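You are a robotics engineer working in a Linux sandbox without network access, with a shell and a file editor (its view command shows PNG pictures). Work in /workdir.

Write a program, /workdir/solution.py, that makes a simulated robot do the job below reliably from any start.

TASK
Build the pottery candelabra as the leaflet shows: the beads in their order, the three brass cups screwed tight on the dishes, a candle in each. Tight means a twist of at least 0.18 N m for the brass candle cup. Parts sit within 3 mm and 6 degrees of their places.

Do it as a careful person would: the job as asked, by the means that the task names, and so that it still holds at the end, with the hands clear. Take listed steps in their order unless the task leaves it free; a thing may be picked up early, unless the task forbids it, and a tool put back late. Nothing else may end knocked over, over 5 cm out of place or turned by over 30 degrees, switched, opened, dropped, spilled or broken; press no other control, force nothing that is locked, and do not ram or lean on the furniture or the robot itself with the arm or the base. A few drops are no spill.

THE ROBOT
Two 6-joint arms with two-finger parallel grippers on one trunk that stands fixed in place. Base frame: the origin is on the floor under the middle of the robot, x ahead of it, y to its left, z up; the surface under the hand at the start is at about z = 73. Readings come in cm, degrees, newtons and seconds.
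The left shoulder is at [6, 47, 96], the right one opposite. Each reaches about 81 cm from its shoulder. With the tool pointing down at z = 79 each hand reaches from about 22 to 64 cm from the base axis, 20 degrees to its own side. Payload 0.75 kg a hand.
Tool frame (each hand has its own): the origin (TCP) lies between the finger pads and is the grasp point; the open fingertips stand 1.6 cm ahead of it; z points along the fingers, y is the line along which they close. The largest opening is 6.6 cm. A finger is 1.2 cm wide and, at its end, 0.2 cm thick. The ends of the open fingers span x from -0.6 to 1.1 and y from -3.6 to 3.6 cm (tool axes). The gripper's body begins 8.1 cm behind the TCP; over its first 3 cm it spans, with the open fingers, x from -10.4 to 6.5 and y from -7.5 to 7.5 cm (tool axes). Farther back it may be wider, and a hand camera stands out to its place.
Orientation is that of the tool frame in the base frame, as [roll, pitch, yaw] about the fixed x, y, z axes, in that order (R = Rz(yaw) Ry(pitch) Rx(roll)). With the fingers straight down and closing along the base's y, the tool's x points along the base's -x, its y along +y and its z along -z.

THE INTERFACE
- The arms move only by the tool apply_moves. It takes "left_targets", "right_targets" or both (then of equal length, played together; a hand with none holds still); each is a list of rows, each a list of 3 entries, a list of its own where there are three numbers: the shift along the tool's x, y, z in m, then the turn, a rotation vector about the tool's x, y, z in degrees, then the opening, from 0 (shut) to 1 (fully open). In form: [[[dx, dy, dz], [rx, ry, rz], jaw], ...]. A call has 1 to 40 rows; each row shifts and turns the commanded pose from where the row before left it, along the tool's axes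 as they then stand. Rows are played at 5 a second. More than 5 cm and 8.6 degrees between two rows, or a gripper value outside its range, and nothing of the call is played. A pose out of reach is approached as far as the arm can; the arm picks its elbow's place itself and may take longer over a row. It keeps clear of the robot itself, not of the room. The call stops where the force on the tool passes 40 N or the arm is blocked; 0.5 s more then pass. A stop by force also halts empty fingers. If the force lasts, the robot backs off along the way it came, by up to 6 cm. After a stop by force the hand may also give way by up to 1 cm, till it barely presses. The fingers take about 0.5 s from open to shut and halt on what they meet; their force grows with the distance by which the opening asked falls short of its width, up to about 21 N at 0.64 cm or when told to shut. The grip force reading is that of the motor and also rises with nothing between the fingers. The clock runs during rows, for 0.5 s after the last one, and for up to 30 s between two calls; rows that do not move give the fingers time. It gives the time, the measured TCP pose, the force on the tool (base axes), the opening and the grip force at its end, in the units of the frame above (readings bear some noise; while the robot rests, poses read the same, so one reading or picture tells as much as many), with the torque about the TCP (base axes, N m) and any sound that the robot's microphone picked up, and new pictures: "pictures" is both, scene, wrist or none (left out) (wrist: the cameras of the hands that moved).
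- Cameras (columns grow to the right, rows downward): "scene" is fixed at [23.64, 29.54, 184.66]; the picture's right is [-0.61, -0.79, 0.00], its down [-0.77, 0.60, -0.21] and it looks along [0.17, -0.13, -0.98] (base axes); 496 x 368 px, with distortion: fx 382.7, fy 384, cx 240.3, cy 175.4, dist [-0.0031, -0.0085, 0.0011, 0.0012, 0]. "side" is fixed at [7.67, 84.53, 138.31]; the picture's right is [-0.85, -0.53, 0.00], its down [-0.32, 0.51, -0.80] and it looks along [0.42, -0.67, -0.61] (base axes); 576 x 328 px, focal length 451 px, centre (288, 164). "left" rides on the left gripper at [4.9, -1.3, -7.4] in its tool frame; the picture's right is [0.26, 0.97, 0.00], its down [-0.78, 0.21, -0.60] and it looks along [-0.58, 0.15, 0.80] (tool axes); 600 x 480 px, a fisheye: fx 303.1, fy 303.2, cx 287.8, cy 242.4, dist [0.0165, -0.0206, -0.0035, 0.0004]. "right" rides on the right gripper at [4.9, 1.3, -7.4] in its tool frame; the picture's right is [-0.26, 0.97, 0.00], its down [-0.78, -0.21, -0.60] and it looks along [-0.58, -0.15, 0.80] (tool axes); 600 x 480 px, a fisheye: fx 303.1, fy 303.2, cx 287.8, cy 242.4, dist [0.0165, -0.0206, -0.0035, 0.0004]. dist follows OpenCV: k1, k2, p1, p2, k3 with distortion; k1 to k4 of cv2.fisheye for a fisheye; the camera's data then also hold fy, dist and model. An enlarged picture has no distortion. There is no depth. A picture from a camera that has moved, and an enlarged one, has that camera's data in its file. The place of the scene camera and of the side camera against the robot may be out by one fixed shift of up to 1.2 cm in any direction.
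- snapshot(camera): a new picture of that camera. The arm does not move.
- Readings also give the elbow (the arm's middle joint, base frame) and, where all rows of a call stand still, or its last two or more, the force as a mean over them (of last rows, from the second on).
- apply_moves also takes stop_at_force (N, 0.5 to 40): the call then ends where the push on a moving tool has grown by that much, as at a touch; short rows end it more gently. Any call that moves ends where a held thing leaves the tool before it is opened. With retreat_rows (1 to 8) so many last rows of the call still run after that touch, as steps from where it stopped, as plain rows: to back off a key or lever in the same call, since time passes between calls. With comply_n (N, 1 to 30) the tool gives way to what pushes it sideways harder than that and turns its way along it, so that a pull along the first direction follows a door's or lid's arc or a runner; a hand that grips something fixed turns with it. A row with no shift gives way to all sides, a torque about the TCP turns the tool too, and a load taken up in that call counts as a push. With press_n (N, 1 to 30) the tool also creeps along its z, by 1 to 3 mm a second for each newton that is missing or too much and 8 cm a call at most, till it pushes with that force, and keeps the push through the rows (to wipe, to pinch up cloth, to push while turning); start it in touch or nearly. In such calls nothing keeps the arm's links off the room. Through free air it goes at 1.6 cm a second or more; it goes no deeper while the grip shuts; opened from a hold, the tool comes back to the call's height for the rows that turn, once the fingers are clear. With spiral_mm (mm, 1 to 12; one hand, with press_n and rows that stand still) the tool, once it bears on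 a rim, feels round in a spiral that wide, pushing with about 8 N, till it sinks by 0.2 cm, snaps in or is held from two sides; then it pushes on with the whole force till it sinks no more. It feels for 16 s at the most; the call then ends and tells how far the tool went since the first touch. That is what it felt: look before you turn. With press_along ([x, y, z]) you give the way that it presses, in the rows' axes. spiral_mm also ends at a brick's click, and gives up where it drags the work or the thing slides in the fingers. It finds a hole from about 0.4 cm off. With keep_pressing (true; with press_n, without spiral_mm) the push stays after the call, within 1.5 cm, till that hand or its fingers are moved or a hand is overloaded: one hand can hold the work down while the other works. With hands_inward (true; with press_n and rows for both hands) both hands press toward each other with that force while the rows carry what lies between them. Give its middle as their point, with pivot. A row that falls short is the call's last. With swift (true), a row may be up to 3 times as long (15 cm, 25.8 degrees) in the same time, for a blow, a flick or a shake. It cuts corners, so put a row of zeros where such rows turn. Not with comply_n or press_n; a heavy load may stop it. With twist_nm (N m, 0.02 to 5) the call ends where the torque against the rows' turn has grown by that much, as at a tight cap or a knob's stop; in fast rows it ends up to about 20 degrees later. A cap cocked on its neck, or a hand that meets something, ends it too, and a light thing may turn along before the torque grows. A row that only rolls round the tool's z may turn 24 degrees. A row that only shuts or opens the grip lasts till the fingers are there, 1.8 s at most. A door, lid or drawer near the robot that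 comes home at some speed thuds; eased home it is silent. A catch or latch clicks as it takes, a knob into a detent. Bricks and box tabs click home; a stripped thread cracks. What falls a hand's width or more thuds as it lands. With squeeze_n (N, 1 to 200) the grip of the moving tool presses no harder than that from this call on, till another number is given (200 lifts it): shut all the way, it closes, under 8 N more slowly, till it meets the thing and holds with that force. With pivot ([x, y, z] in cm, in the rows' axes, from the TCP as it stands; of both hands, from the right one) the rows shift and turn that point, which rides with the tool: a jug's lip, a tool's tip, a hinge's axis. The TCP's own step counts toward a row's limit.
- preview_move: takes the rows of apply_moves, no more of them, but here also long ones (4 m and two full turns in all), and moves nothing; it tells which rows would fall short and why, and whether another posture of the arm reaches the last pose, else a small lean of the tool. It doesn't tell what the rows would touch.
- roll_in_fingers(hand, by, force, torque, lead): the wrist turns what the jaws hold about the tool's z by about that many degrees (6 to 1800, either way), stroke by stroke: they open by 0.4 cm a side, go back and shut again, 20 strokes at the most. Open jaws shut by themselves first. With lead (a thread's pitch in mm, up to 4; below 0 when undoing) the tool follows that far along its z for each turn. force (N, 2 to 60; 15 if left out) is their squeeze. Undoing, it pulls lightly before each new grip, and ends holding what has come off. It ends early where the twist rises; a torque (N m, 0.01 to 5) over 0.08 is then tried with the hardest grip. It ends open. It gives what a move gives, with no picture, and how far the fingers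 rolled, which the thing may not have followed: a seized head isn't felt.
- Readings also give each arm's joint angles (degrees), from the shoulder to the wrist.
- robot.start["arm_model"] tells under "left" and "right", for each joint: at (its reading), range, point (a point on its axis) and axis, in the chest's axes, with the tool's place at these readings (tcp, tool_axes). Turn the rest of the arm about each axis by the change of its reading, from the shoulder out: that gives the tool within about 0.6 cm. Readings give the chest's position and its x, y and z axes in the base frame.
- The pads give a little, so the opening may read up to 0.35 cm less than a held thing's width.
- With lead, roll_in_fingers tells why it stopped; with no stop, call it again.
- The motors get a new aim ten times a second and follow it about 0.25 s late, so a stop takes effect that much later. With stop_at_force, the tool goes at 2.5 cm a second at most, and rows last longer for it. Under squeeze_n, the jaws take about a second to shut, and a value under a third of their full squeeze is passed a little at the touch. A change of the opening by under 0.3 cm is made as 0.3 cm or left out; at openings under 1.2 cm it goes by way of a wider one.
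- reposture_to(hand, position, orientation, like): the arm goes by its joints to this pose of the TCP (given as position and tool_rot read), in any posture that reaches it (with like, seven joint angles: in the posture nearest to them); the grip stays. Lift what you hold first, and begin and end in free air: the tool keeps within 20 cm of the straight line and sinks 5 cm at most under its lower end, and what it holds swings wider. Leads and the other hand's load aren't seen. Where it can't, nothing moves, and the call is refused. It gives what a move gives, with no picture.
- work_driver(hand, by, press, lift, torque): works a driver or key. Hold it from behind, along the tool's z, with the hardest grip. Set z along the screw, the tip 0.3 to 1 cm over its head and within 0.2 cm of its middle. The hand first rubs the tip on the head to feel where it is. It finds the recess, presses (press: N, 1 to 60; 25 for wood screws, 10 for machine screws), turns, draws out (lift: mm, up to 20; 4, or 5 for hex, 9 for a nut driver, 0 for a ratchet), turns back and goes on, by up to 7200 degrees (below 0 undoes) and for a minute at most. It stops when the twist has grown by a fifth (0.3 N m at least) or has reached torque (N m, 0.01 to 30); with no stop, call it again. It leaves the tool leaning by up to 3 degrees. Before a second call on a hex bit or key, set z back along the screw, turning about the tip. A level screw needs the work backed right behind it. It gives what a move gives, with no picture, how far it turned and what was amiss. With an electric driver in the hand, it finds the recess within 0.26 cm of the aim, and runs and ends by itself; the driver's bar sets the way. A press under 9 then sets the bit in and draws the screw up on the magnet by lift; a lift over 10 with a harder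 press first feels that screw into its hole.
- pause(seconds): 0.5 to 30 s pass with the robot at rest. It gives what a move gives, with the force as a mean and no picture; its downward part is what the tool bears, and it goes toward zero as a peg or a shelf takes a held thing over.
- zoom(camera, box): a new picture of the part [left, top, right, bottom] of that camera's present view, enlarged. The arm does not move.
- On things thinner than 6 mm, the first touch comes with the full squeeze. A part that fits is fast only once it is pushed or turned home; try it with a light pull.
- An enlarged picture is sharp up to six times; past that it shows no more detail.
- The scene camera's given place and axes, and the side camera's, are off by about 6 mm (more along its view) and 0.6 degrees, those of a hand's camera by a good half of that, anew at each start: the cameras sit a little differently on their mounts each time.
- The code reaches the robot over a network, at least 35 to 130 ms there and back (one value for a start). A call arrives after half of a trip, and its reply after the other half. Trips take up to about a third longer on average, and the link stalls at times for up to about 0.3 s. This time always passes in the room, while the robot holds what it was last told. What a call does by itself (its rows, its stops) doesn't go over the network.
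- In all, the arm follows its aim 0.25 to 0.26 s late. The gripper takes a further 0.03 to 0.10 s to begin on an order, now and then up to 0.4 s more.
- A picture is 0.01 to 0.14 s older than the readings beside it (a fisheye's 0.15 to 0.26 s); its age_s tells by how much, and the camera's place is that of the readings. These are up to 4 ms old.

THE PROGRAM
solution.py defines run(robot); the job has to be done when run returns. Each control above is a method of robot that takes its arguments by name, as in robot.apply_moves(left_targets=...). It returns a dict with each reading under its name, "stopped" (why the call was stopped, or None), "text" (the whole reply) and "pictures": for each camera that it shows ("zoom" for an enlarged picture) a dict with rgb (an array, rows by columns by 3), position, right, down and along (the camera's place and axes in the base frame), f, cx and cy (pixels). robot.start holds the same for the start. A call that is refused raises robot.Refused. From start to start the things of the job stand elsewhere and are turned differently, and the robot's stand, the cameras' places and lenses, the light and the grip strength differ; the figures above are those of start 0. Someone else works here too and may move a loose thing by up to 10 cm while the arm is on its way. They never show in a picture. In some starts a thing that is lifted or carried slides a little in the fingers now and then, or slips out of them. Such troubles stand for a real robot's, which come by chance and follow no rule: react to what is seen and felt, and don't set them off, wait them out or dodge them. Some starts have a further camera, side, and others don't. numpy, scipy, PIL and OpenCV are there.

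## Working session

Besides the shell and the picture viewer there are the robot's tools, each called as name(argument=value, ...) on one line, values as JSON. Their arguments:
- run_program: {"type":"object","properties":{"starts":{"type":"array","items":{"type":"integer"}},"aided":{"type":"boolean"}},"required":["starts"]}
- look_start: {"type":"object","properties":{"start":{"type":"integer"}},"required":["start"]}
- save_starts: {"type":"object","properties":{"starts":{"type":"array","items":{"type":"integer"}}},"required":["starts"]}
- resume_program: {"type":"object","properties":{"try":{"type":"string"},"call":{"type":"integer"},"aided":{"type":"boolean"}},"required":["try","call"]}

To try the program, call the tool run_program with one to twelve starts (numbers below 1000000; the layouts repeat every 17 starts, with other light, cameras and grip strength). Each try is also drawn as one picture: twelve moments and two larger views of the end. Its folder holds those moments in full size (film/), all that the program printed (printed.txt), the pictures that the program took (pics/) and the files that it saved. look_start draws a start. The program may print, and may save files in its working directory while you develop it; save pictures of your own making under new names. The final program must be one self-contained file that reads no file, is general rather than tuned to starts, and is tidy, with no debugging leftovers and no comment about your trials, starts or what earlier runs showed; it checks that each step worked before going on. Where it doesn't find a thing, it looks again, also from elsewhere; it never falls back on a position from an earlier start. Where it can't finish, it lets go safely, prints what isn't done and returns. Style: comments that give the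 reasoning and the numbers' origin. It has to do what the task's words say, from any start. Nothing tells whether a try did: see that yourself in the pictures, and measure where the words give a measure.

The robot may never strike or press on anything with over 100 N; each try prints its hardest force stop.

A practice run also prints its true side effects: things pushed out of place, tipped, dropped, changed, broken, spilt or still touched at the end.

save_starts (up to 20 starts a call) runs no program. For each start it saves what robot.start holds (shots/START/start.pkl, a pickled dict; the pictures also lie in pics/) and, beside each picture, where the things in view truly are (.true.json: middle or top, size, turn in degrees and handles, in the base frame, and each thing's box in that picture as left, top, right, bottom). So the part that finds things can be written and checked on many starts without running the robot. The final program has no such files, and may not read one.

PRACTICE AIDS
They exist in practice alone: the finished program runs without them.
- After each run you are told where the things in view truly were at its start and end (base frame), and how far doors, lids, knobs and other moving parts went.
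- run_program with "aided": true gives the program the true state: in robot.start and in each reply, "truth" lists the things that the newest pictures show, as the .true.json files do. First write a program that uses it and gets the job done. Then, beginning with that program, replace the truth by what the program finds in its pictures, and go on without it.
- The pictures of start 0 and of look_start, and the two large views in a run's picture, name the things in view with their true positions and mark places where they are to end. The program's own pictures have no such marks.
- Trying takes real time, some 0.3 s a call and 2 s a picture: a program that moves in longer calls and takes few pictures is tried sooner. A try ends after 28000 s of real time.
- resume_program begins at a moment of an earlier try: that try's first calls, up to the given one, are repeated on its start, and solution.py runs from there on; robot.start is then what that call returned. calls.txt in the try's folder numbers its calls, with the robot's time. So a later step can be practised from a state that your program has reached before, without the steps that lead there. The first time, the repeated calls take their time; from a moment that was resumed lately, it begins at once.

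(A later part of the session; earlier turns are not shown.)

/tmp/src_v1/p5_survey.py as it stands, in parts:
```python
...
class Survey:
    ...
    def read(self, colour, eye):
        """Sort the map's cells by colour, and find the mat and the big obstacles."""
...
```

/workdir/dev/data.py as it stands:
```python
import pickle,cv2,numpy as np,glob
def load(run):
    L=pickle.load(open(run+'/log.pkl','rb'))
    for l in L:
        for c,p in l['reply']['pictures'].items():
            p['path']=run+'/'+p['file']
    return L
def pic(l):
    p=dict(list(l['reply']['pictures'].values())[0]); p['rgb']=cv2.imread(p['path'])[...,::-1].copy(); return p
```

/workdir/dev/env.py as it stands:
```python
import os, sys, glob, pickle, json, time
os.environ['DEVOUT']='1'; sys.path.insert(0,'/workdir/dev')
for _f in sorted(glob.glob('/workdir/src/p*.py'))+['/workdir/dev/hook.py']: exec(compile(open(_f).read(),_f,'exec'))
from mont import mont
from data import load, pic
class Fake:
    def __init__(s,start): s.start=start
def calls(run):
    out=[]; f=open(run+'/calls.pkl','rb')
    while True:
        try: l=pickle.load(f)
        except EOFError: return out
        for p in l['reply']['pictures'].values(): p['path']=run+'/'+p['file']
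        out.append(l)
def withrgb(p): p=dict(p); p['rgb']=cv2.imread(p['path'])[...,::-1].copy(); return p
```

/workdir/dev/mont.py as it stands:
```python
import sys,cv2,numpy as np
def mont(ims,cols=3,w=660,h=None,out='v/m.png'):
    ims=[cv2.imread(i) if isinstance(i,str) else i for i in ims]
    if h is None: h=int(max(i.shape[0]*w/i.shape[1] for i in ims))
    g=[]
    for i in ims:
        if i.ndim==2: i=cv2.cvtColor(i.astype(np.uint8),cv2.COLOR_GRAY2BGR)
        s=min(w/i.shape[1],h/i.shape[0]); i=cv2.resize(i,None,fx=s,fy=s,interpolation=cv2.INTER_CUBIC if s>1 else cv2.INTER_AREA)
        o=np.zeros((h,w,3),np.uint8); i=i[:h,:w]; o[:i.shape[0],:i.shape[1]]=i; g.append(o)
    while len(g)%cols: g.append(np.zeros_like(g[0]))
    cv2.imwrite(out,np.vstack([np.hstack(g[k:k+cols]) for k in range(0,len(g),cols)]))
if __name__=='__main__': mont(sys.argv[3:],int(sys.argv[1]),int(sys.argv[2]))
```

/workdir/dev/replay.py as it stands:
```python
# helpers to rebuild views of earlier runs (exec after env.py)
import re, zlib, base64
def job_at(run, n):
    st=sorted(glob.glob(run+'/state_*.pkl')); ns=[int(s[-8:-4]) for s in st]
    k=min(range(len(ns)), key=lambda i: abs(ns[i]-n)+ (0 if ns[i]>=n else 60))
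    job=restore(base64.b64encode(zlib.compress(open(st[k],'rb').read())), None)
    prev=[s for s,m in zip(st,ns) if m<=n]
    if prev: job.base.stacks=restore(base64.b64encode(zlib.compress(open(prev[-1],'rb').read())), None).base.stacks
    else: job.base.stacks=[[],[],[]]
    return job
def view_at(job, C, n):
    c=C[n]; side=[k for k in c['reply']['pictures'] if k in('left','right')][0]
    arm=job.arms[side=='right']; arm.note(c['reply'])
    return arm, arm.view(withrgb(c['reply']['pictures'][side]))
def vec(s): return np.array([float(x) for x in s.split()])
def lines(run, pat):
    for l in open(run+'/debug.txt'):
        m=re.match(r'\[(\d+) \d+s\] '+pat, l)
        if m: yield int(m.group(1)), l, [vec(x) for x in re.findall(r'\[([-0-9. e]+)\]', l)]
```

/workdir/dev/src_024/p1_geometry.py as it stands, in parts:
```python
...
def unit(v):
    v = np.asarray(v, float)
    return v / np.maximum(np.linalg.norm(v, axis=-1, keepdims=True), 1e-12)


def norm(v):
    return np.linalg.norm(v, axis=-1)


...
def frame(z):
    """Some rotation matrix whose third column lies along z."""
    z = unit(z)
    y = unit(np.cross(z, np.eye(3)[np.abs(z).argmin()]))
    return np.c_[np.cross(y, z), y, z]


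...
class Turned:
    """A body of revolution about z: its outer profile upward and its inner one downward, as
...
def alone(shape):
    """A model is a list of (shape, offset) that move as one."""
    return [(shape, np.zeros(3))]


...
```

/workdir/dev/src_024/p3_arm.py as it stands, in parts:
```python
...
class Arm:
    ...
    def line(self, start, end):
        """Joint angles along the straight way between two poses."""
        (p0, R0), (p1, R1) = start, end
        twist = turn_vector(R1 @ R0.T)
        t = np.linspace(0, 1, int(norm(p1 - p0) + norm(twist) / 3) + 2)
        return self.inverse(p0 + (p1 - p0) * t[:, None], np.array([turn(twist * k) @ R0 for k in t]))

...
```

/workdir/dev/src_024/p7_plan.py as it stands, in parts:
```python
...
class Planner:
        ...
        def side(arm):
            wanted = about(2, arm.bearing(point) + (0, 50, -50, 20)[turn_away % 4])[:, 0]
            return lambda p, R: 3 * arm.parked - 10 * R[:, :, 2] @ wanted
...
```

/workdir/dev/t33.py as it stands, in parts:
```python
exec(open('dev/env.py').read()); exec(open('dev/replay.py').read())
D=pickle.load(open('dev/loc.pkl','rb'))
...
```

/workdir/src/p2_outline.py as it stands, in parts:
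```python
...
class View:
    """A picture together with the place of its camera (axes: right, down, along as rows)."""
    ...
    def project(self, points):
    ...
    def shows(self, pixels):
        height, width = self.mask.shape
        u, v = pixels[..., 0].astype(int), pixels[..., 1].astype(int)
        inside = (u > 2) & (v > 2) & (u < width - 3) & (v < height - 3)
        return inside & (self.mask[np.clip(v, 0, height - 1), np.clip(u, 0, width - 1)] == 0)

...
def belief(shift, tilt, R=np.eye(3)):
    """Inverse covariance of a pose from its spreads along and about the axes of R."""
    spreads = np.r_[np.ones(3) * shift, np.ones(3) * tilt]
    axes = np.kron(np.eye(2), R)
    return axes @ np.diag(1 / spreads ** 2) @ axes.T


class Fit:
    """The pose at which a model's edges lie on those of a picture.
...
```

View /workdir/v/m.png

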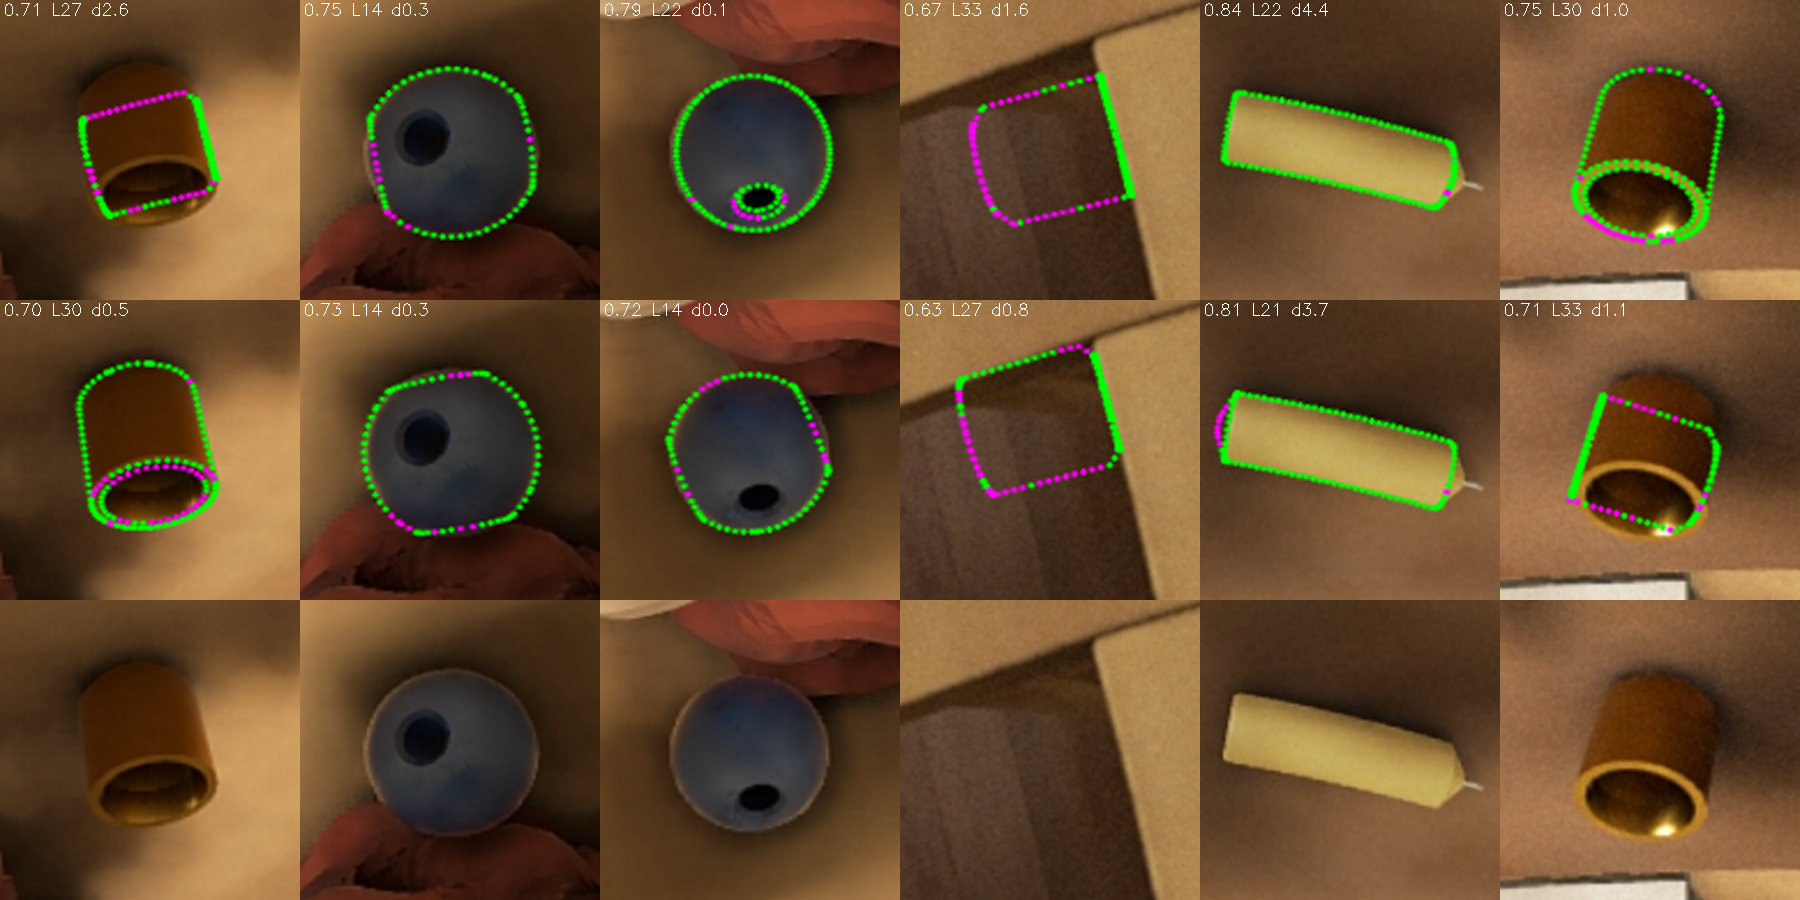

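```bash
cd /workdir && grep -v "  follow" runs/024_start216/debug.txt | grep -v "    thread" | grep -E "candle|survey|=====" | awk -F'[][ ]' '$2<=600' | grep -E "candle|survey" | cut -c1-420 | tail -32
```

```text
[513 898s] locate candle 0.77 len 22 [66.98 -2.27 77.28] [0.02 0.48 0.09] axis [0. 0. 1.] [0.77 0.42 0.41 0.36 0.34 0.34]
[513 898s] grasp right candle [66.98 -2.27 77.28] cost -7.3 lean 58 [36.27 68.12 43.48 -0.04 10.57  0.03]
[521 908s] in hand candle 0.73 [ 1.67 -0.01  2.25] [-0.07 -0.01  0.11] turn [ 0.32  0.32 -0.52] gap 1.83
[524 915s] in hand candle 0.76 [ 1.68 -0.02  2.3 ] [ 0.01 -0.02  0.05] turn [-0.    0.85  0.02] gap 1.83
[525 916s] in hand candle 0.75 [ 1.68 -0.02  2.3 ] [-0.   -0.02  0.  ] turn [ 0.    0.01 -0.  ] gap 1.83
[538 930s] top candle 0.70 len 21 [0.   0.01 0.11] tilt 0.6
[538 930s] ===== put a candle on rod 3
[538 930s] grasp left candle [75.08 34.3  77.24] cost -5.6 lean 40 [10.4  59.46 51.42  0.   29.11  0.  ]
[541 942s] locate candle 0.78 len 25 [74.36 34.6  77.22] [-0.72  0.3  -0.02] axis [ 0. -0.  1.] [0.78 0.45 0.43 0.43 0.41 0.37]
[541 942s] grasp left candle [74.36 34.6  77.22] cost -6.0 lean 40 [10.29 57.56 55.28 -0.17 27.25  0.12]
[548 951s] in hand candle 0.66 [1.47 0.01 2.61] [0.03 0.01 0.11] turn [ 0.09  1.59 -0.08] gap 1.83
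[549 956s] in hand candle 0.80 [1.53 0.   2.44] [ 0.06  0.   -0.16] turn [ 0.08 -1.43 -0.07] gap 1.83
[550 958s] in hand candle 0.81 [1.54 0.   2.44] [ 0.01  0.   -0.  ] turn [ 0.05  0.02 -0.05] gap 1.83
[566 972s] in hand candle 0.81 [ 1.57 -0.    2.39] [ 0.03 -0.   -0.05] turn [ 0.05  0.73 -0.04] gap 1.83
[567 975s] in hand candle 0.80 [ 1.56 -0.    2.41] [-0.   -0.    0.03] turn [ 0.01  0.35 -0.01] gap 1.83
[578 987s] top candle 0.75 len 25 [0.   0.07 0.13] tilt 0.1
[578 987s] ===== put a candle on rod 2
[578 987s] grasp left candle [62.42 19.01 77.07] cost -0.8 lean 30 [26.37 48.07 70.43  0.   31.5  -0.  ]
[579 992s] locate candle 0.84 len 22 [64.18 23.03 74.9 ] [ 1.76  4.02 -2.17] axis [ 0.37  0.93 -0.07] [0.84 0.83 0.82 0.82 0.8  0.8 ]
[579 992s] grasp left candle [64.18 23.03 74.9 ] cost 7.5 lean 75 [13.56 60.56 53.21 27.21 51.89 65.81]
[580 997s] locate candle 0.86 len 22 [64.01 22.45 74.89] [-0.17 -0.58 -0.  ] axis [-0.28 -0.95 -0.13] [0.86 0.86 0.84 0.8  0.8  0.59]
[580 997s] grasp left candle [64.01 22.45 74.89] cost 16.1 lean 75 [ 33.63  65.42  44.8  -32.28  59.91 -57.46]
[581 1004s] locate candle 0.81 len 22 [64.15 23.02 74.95] [0.15 0.57 0.06] axis [ 0.35  0.93 -0.09] [0.81 0.81 0.81 0.8  0.8  0.44]
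[581 1004s] grasp left candle [64.15 23.02 74.95] cost 7.6 lean 75 [13.25 60.53 53.56 28.6  51.88 65.67]
[582 1010s] locate candle 0.85 len 23 [64.01 22.43 74.85] [-0.14 -0.59 -0.1 ] axis [-0.29 -0.95 -0.12] [0.85 0.84 0.84 0.79 0.76 0.43]
[582 1010s] grasp left candle [64.01 22.43 74.85] cost 16.9 lean 75 [ 33.46  65.15  45.21 -31.68  59.41 -57.9 ]
[583 1017s] locate candle 0.80 len 21 [64.19 23.01 74.85] [0.18 0.58 0.  ] axis [0.29 0.95 0.08] [0.8  0.8  0.79 0.79 0.79 0.79]
[583 1017s] grasp left candle [64.19 23.01 74.85] cost 4.8 lean 64 [13.   59.82 54.93 30.01 51.07 64.4 ]
[584 1024s] locate candle 0.86 len 23 [64.   22.43 74.84] [-0.19 -0.58 -0.02] axis [-0.29 -0.95 -0.12] [0.86 0.84 0.84 0.79 0.79 0.37]
[590 1033s] in hand candle 0.79 [ 1.23 -0.01  1.85] [-0.69 -0.01 -0.15] turn [ 0.17  5.87 -0.55] gap 1.83
[591 1041s] in hand candle 0.78 [ 1.24 -0.    1.88] [ 0.01 -0.    0.04] turn [ 0.01 -0.49 -0.  ] gap 1.83
[592 1044s] in hand candle 0.81 [ 1.23 -0.01  1.9 ] [-0.   -0.01  0.02] turn [-0.06  0.73  0.13] gap 1.83
```

```bash
cd /workdir && cat > dev/t34.py <<'E'
# crops of all hand pictures around a world point
exec(open('dev/env.py').read()); exec(open('dev/replay.py').read())
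run=sys.argv[1]; P=np.array([float(x) for x in sys.argv[2].split(',')]); a,b=int(sys.argv[3]),int(sys.argv[4])
C=calls(run); job=job_at(run,10**4); ims=[]
for n,c in enumerate(C):
    if a<=n<=b and any(k in('left','right') for k in c['reply']['pictures']) and n:
        arm,v=view_at(job,C,n); px=v.project(P)
        if v.shows(px):
            r=int(303*7/norm(P-v.eye)); u,w=px.astype(int); im=np.pad(v.rgb[...,::-1],((300,300),(300,300),(0,0)))[w+300-r:w+300+r,u+300-r:u+300+r]
            im=cv2.resize(im,(150,150),interpolation=cv2.INTER_CUBIC); cv2.putText(im,str(n)+arm.side[0],(2,12),0,.45,(255,255,255),1); ims.append(im)
print(len(ims)); ims=ims[::max(1,-(-len(ims)//40))]
while len(ims)%10: ims.append(0*ims[0])
cv2.imwrite('v/m.png',np.vstack([np.hstack(ims[i:i+10]) for i in range(0,len(ims),10)]))
E
python dev/t34.py runs/024_start216 63,20.5,76 0 590; grep -E "grasp (left|right)|set down" runs/024_start216/debug.txt | cut -c1-100 | awk 'NR%2==0'
```

```text
62
[50 94s] grasp left diamond [54.83 23.71 74.84] cost 2.9 lean 25 [25.24 40.7  93.51  1.72 21.02 -1.5
[73 132s] grasp right diamond [ 49.44 -13.89  75.01] cost 1.8 lean 25 [37.4  41.28 91.73 -0.5  22.46
[95 169s] grasp left ball [68.24 19.52 75.21] cost -1.7 lean 35 [ 25.76  61.92  52.11 -12.11  32.77 
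[118 218s] grasp left ball [38.24 41.18 74.29] cost 1.9 lean 10 [  9.38  21.2  132.26   4.73  17.78 
[141 255s] grasp right ball [ 35.99 -28.66  74.25] cost 1.4 lean 15 [ 34.7   23.12 129.24 -20.    17
[160 284s] grasp right disc [61.09 -2.48 74.65] cost -3.9 lean 45 [ 41.13  64.69  51.62 -20.67  21.5
[180 317s] grasp right disc [ 51.14 -33.22  74.45] cost 1.4 lean 20 [ 16.51  33.69 106.21   2.91  22
[204 355s] grasp left disc [59.97 32.41 74.28] cost 1.5 lean 25 [14.94 43.95 86.71  1.   26.3  -0.89
[223 385s] grasp left barrel [41.17 30.91 75.54] cost 0.6 lean 15 [ 24.59  23.52 124.15  -0.18  17.2
[245 419s] grasp left dish [58.53 43.62 74.21] cost 1.9 lean 20 [ 3.73 40.48 92.54 -0.39 27.71  0.36
[266 453s] grasp right dish [ 36.51 -14.8   73.39] cost 1.6 lean 20 [ 46.63  31.37 114.99  -0.66  13
[285 482s] grasp right dish [ 59.49 -34.56  74.5 ] cost 2.1 lean 10 [  0.93  52.93  71.48  40.83  58
[308 520s] grasp left cup [73.47 29.48 75.04] cost 9.9 lean 45 [ 17.4   61.24  59.76 -35.1   16.7   
[319 540s] grasp left cup [53.94 32.97 75.07] cost 5.6 lean 0 [16.33 44.61 79.9  -0.11 55.67  0.1 ]
[373 643s] grasp right cup [ 54.02 -12.05  75.47] cost 16.0 lean 10 [36.06 55.73 57.23  0.   57.05 -
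[384 664s] set down right cup [ 48.   -21.    75.38] [0. 0. 1.] cost 0.6
[390 675s] grasp right cup [ 47.86 -21.13  75.55] cost 5.6 lean 0 [31.86 42.37 83.31 -0.38 53.64  0.
[448 773s] grasp right cup [ 66.33 -37.67  74.19] cost 22.0 lean 75 [ 4.65 59.87 52.71 14.42 56.44 8
[459 794s] grasp right cup [ 50.99 -29.99  75.7 ] cost 5.9 lean 0 [20.79 55.19 59.8  -0.11 84.7   0.
[510 890s] grasp right candle [66.96 -2.75 77.2 ] cost -7.3 lean 56 [35.99 67.75 43.3   0.   12.95 -
[538 930s] grasp left candle [75.08 34.3  77.24] cost -5.6 lean 40 [10.4  59.46 51.42  0.   29.11  0
[578 987s] grasp left candle [62.42 19.01 77.07] cost -0.8 lean 30 [26.37 48.07 70.43  0.   31.5  -0
[580 997s] grasp left candle [64.01 22.45 74.89] cost 16.1 lean 75 [ 33.63  65.42  44.8  -32.28  59.
[582 1010s] grasp left candle [64.01 22.43 74.85] cost 16.9 lean 75 [ 33.46  65.15  45.21 -31.68  59
```

View /workdir/v/m.png

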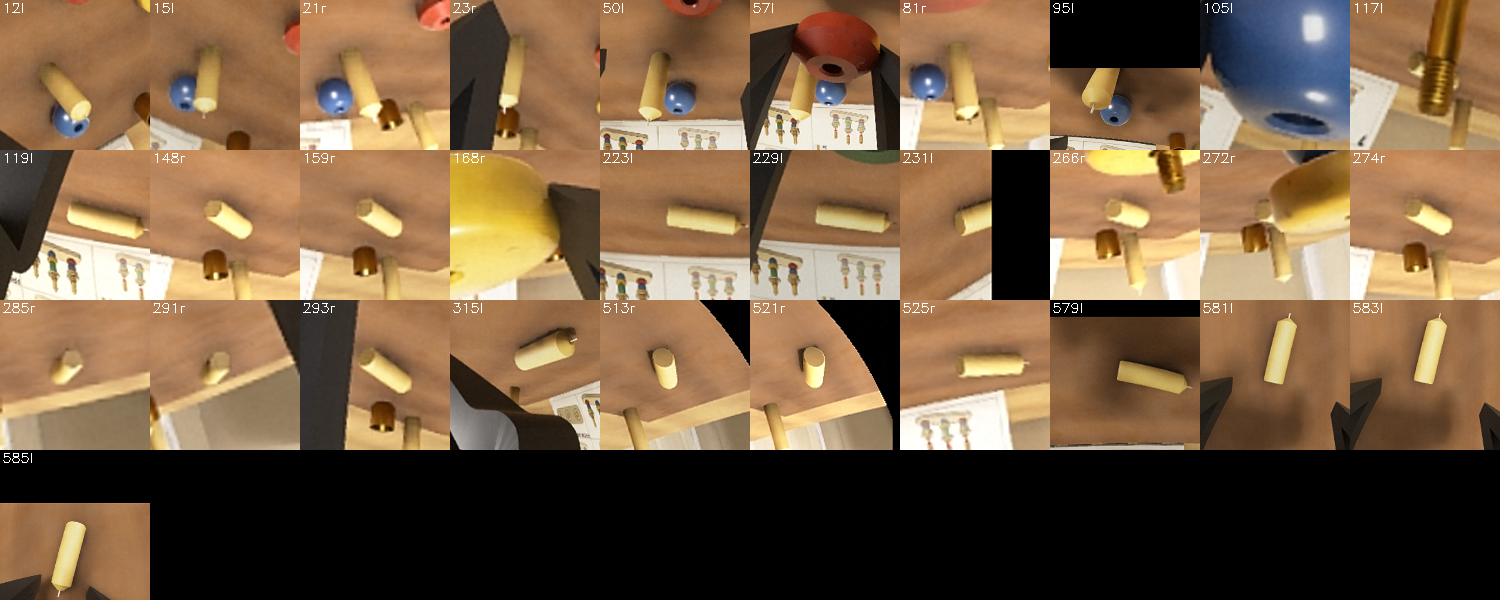

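```bash
cd /workdir && grep -v "    thread" runs/024_start216/debug.txt | awk -F'[][ ]' '$2>=95 && $2<=106' | cut -c1-200; python - <<'E'
import json
for t in json.load(open('/workdir/shots/12/pics/000_scene.true.json'))['things']:
    if 'andle' in t['name'] or 'all' in t['name']: print(t)
E
ls runs/024_start216/ov_009[89]* runs/024_start216/ov_010[0-6]*; ls runs/024_start216/ov_06*; python dev/mont.py 3 520 runs/024_start216/im_0098_left.png runs/024_start216/im_0099_left.png runs/024_start216/im_0104_left.png runs/024_start216/im_0590_left.png runs/024_start216/im_0592_left.png $(ls runs/024_start216/ov_06*top.jpg | head -1)
```

```text
[95 169s]   follow left 19 miss [ 0.06 -0.23 -0.07 -0.01  0.11 -0.22] xyz [-0.02  0.08 -0.29] F [-1.0, 1.2, 0.3] 
[95 169s] locate ball 0.75 len 23 [68.24 19.52 75.21] [-0.74  0.58 -0.28] axis [0.01 0.   1.  ] [0.75 0.54 0.54 0.54 0.53 0.53]
[95 169s] grasp left ball [68.24 19.52 75.21] cost -1.7 lean 35 [ 25.76  61.92  52.11 -12.11  32.77  20.27]
[96 172s]   follow left 5 miss [-0.29  0.44 -0.61  0.87  0.53 -0.59] xyz [-0.1  -0.2   0.24] F [-3.7, 1.8, 1.5] 
[96 172s] near 0.64 [0.04 0.04 0.01]
[97 173s]   follow left 1 miss [ 0.15 -0.1   0.19 -1.17 -0.3   1.06] xyz [-0.04  0.01 -0.08] F [-4.7, 2.1, 1.1] 
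[97 173s] settle 0.10
[98 173s]   follow left 1 miss [ 0.04 -0.2   0.23 -0.34 -0.18  0.25] xyz [-0.01 -0.   -0.12] F [-5.4, 2.8, 1.0] 
[98 173s] settle 0.11
[99 174s]   follow left 1 miss [-0.06  0.02 -0.06  0.79 -0.02 -0.56] xyz [0.02 0.07 0.01] F [-4.9, 3.1, 1.2] touch
[99 174s] at grasp [-0.02 -0.08  0.01]
[100 176s]   follow left 0 miss [ 0.02 -0.28  0.57 -0.2  -0.26  0.15] xyz [ 0.1  -0.04 -0.01] F [-3.3, 1.1, 0.7] touch
[100 176s] gap 3.59 33.2
[101 178s]   follow left 5 miss [ 0.02 -0.03  0.42  1.   -0.52 -0.9 ] xyz [0.16 0.21 0.19] F [5.5, -3.3, -2.0] 
[101 178s] in hand ball 0.71 [0.2  0.03 1.04] [-0.08  0.03  0.13] turn [-0.22  3.71  0.17] gap 3.59
[101 178s] mount cost 1.3 lean 40 [  46.44   55.78   64.86   40.16   75.53 -120.52]
[102 184s]   follow left 25 miss [-0.06 -0.04  0.14  0.19  0.41  0.44] xyz [ 0.12 -0.12 -0.04] F [0.3, -0.3, 0.8] 
[102 184s] in hand ball 0.74 [0.28 0.02 0.95] [ 0.08  0.02 -0.09] turn [-0.07 18.92 -0.  ] gap 3.59
[102 184s] sight left score 0.81 len 140 doubt 0.20 [-0.02 -0.08  0.1   0.07 -0.1  -0.18]
[102 184s] mount cost 1.6 lean 58 [  41.21   59.41   69.08   59.65   78.1  -127.66]
[103 187s]   follow left 6 miss [-0.02  0.11 -0.08  0.1   0.08  0.09] xyz [-0.01  0.01  0.03] F [-0.2, -1.0, 0.9] 
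[103 187s] in hand ball 0.79 [0.23 0.02 1.02] [-0.05  0.02  0.07] turn [ 2.31 -7.85 -3.71] gap 3.59
[103 187s] sight left score 0.86 len 41 doubt 0.18 [ 0.   -0.09  0.02 -0.13 -0.08  0.09]
[103 187s] mount cost 1.8 lean 51 [  43.16   58.08   66.52   51.35   77.32 -129.84]
[104 189s]   follow left 5 miss [ 0.14  0.25 -0.51 -0.35  0.22 -0.17] xyz [0.   0.06 0.06] F [0.7, -0.4, 0.5] 
[104 189s] in hand ball 0.77 [0.29 0.02 0.87] [ 0.06  0.02 -0.15] turn [ -2.18 -16.02   0.81] gap 3.59
[104 189s] sight left score 0.85 len 49 doubt 0.17 [-0.03 -0.01 -0.07  0.01 -0.01 -0.02]
[104 189s] mount cost 1.5 lean 35 [ 72.93  55.08  63.61 -33.96  74.62 115.27]
[105 197s]   follow left 33 miss [ 0.02 -0.31  0.27 -0.72 -0.07 -0.08] xyz [-0.18 -0.09 -0.28] F [-0.5, -1.3, 0.7] 
[105 197s] in hand ball 0.80 [0.31 0.02 0.86] [ 0.02  0.02 -0.  ] turn [-1.11  1.94  0.85] gap 3.59
[105 197s] sight left score 0.78 len 173 doubt 0.20 [ 0.09  0.04  0.11 -0.04  0.03 -0.21]
[106 199s]   follow left 2 miss [ 0.12 -0.1   0.55 -0.13 -0.44  0.19] xyz [ 0.09 -0.01  0.17] F [-0.5, -0.8, 0.3] 
[106 199s] in hand ball 0.76 [0.31 0.03 0.86] [ 0.    0.03 -0.01] turn [-0.23 -0.11  0.17] gap 3.59
[106 199s] sight left score 0.78 len 166 doubt 0.18 [ 0.04  0.06  0.07 -0.    0.11 -0.05]
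{'name': 'ball bead', 'centre': [35.5, -28.8, 74.6], 'size': [3.8, 3.8, 3.2], 'yaw': -42.0, 'tilt': 0, 'foot_top_z': [73.0, 76.2], 'box': [337, 139, 351, 150]}
{'name': 'beeswax candle', 'centre': [62.8, 17.9, 77.3], 'size': [2.0, 2.0, 6.8], 'yaw': -35.0, 'tilt': 0, 'foot_top_z': [73.9, 80.7], 'box': [162, 181, 173, 193]}
{'name': 'ball bead', 'centre': [38.5, 40.7, 74.6], 'size': [3.8, 3.8, 3.2], 'yaw': -123.0, 'tilt': 180, 'foot_top_z': [73.0, 76.2], 'box': [161, 303, 175, 318]}
{'name': 'beeswax candle', 'centre': [66.8, -3.0, 77.3], 'size': [2.0, 2.0, 6.8], 'yaw': 60.0, 'tilt': 0, 'foot_top_z': [73.9, 80.7], 'box': [206, 123, 214, 137]}
{'name': 'ball bead', 'centre': [68.2, 18.5, 75.5], 'size': [3.8, 3.8, 3.2], 'yaw': -93.0, 'tilt': 0, 'foot_top_z': [73.9, 77.1], 'box': [148, 171, 161, 184]}
{'name': 'beeswax candle', 'centre': [74.6, 33.5, 77.3], 'size': [2.0, 2.0, 6.8], 'yaw': 2.0, 'tilt': 0, 'foot_top_z': [73.9, 80.7], 'box': [92, 191, 107, 203]}
runs/024_start216/ov_0101_hand.jpg
runs/024_start216/ov_0102_base.jpg
runs/024_start216/ov_0102_hand.jpg
runs/024_start216/ov_0103_base.jpg
runs/024_start216/ov_0103_hand.jpg
runs/024_start216/ov_0104_base.jpg
runs/024_start216/ov_0104_hand.jpg
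runs/024_start216/ov_0105_base.jpg
runs/024_start216/ov_0105_hand.jpg
runs/024_start216/ov_0106_base.jpg
runs/024_start216/ov_0106_hand.jpg
runs/024_start216/ov_0603_base.jpg
runs/024_start216/ov_0603_top.jpg
runs/024_start216/ov_0604_base.jpg
runs/024_start216/ov_0604_top.jpg
runs/024_start216/ov_0605_base.jpg
runs/024_start216/ov_0605_top.jpgls: cannot access 'runs/024_start216/ov_009[89]*': No such file or directory
[ WARN:0@0.007] global loadsave.cpp:275 findDecoder imread_('runs/024_start216/im_0098_left.png'): can't open/read file: check file path/integrity
[ WARN:0@0.008] global loadsave.cpp:275 findDecoder imread_('runs/024_start216/im_0099_left.png'): can't open/read file: check file path/integrity
Traceback (most recent call last):
  File "/workdir/dev/mont.py", line 12, in <module>
    if __name__=='__main__': mont(sys.argv[3:],int(sys.argv[1]),int(sys.argv[2]))
                             ~~~~^^^^^^^^^^^^^^^^^^^^^^^^^^^^^^^^^^^^^^^^^^^^^^^^
  File "/workdir/dev/mont.py", line 4, in mont
    if h is None: h=int(max(i.shape[0]*w/i.shape[1] for i in ims))
                        ~~~^^^^^^^^^^^^^^^^^^^^^^^^^^^^^^^^^^^^^^
  File "/workdir/dev/mont.py", line 4, in <genexpr>
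    if h is None: h=int(max(i.shape[0]*w/i.shape[1] for i in ims))
                            ^^^^^^^
AttributeError: 'NoneType' object has no attribute 'shape'
```

View /workdir/v/m.png

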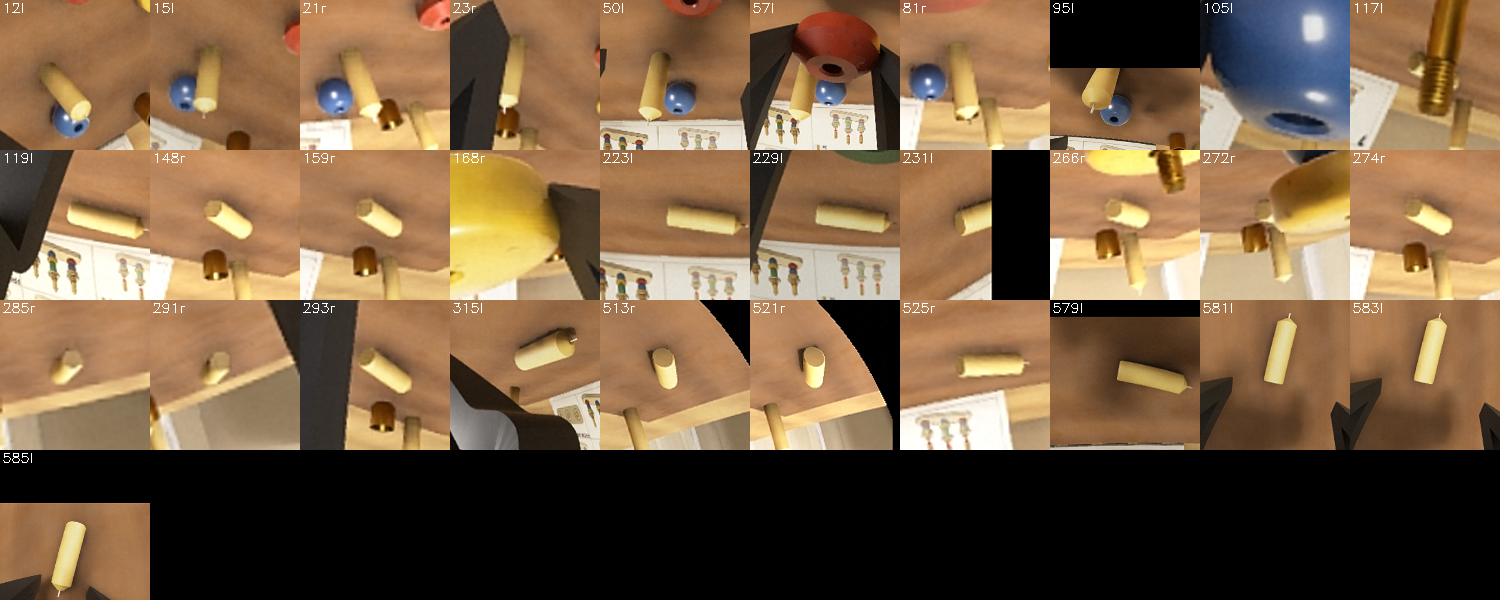

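```bash
cd /workdir && R=runs/024_start216; python dev/mont.py 3 520 $R/im_0095_left.png $R/im_0096_left.png $R/im_0101_left.png $R/im_0590_left.png $R/ov_0592_hand.jpg $R/ov_0603_top.jpg
```

```text
(no output)
```

View /workdir/v/m.png

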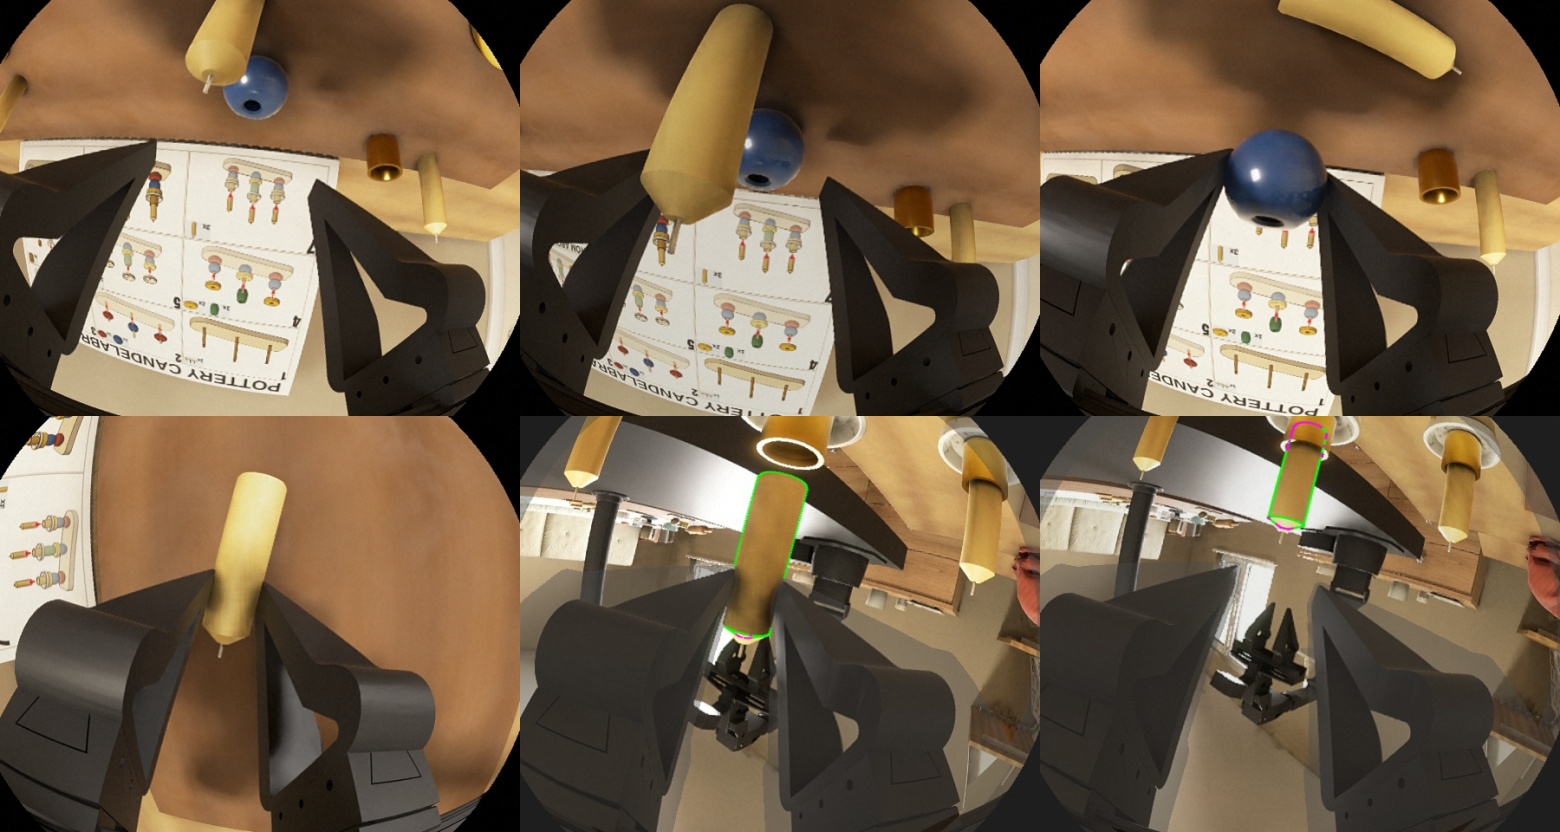

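```bash
cd /workdir && cat > dev/t35.py <<'E'
exec(open('dev/env.py').read())
D=pickle.load(open('dev/loc.pkl','rb'))
def mkview(d):
    v=View(withrgb(d['pic']),d['eye'],d['axes']); v.mask=np.unpackbits(d['mask']).reshape(v.mask.shape); return v
ims=[]; out=[]
body=Turned([(0.95,-3.4),(1.0,-3.3),(1.0,2.65)],[(0,2.65),(0,-3.4)],[(1.0,2.65)])
for d in D:
    if d['run'].endswith('216') and d['kind']=='candle' and d['n']>=579:
        v=mkview(d); ax=d['axis']*np.sign(d['axis'][1]); p=d['p'] if d['axis'][1]>0 else d['p']+ax*.6
        f=Fit(v,alone(body),(p,frame(ax)),belief(1,10),(8,5,3,2,1.5,1.5))
        side=unit(np.cross(f.R[:,2],f.p-v.eye)); z,r=np.meshgrid(np.arange(-4,4.5,.02),np.arange(-1.5,1.5,.02))
        px=v.project(f.p+z[...,None]*f.R[:,2]+r[...,None]*side).astype(np.float32)
        im=cv2.remap(v.rgb[...,::-1].copy(),px,None,cv2.INTER_CUBIC)
        for t in np.arange(-4,4.5,.5): cv2.line(im,(int((t+4)/.02),0),(int((t+4)/.02),20 if t%1==0 else 10),(255,255,255),1)
        ims.append(im); print(f.score)
cv2.imwrite('v/m.png',cv2.resize(np.vstack([np.hstack(ims[i:i+2]) for i in (0,2,4)]),None,fx=1.8,fy=1.8))
E
python dev/t35.py
```

```text
0.8964019569200692
0.9028187736065615
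0.8468178788250807
0.8813123550200312
0.8670708827913188
0.8980794043284439
```

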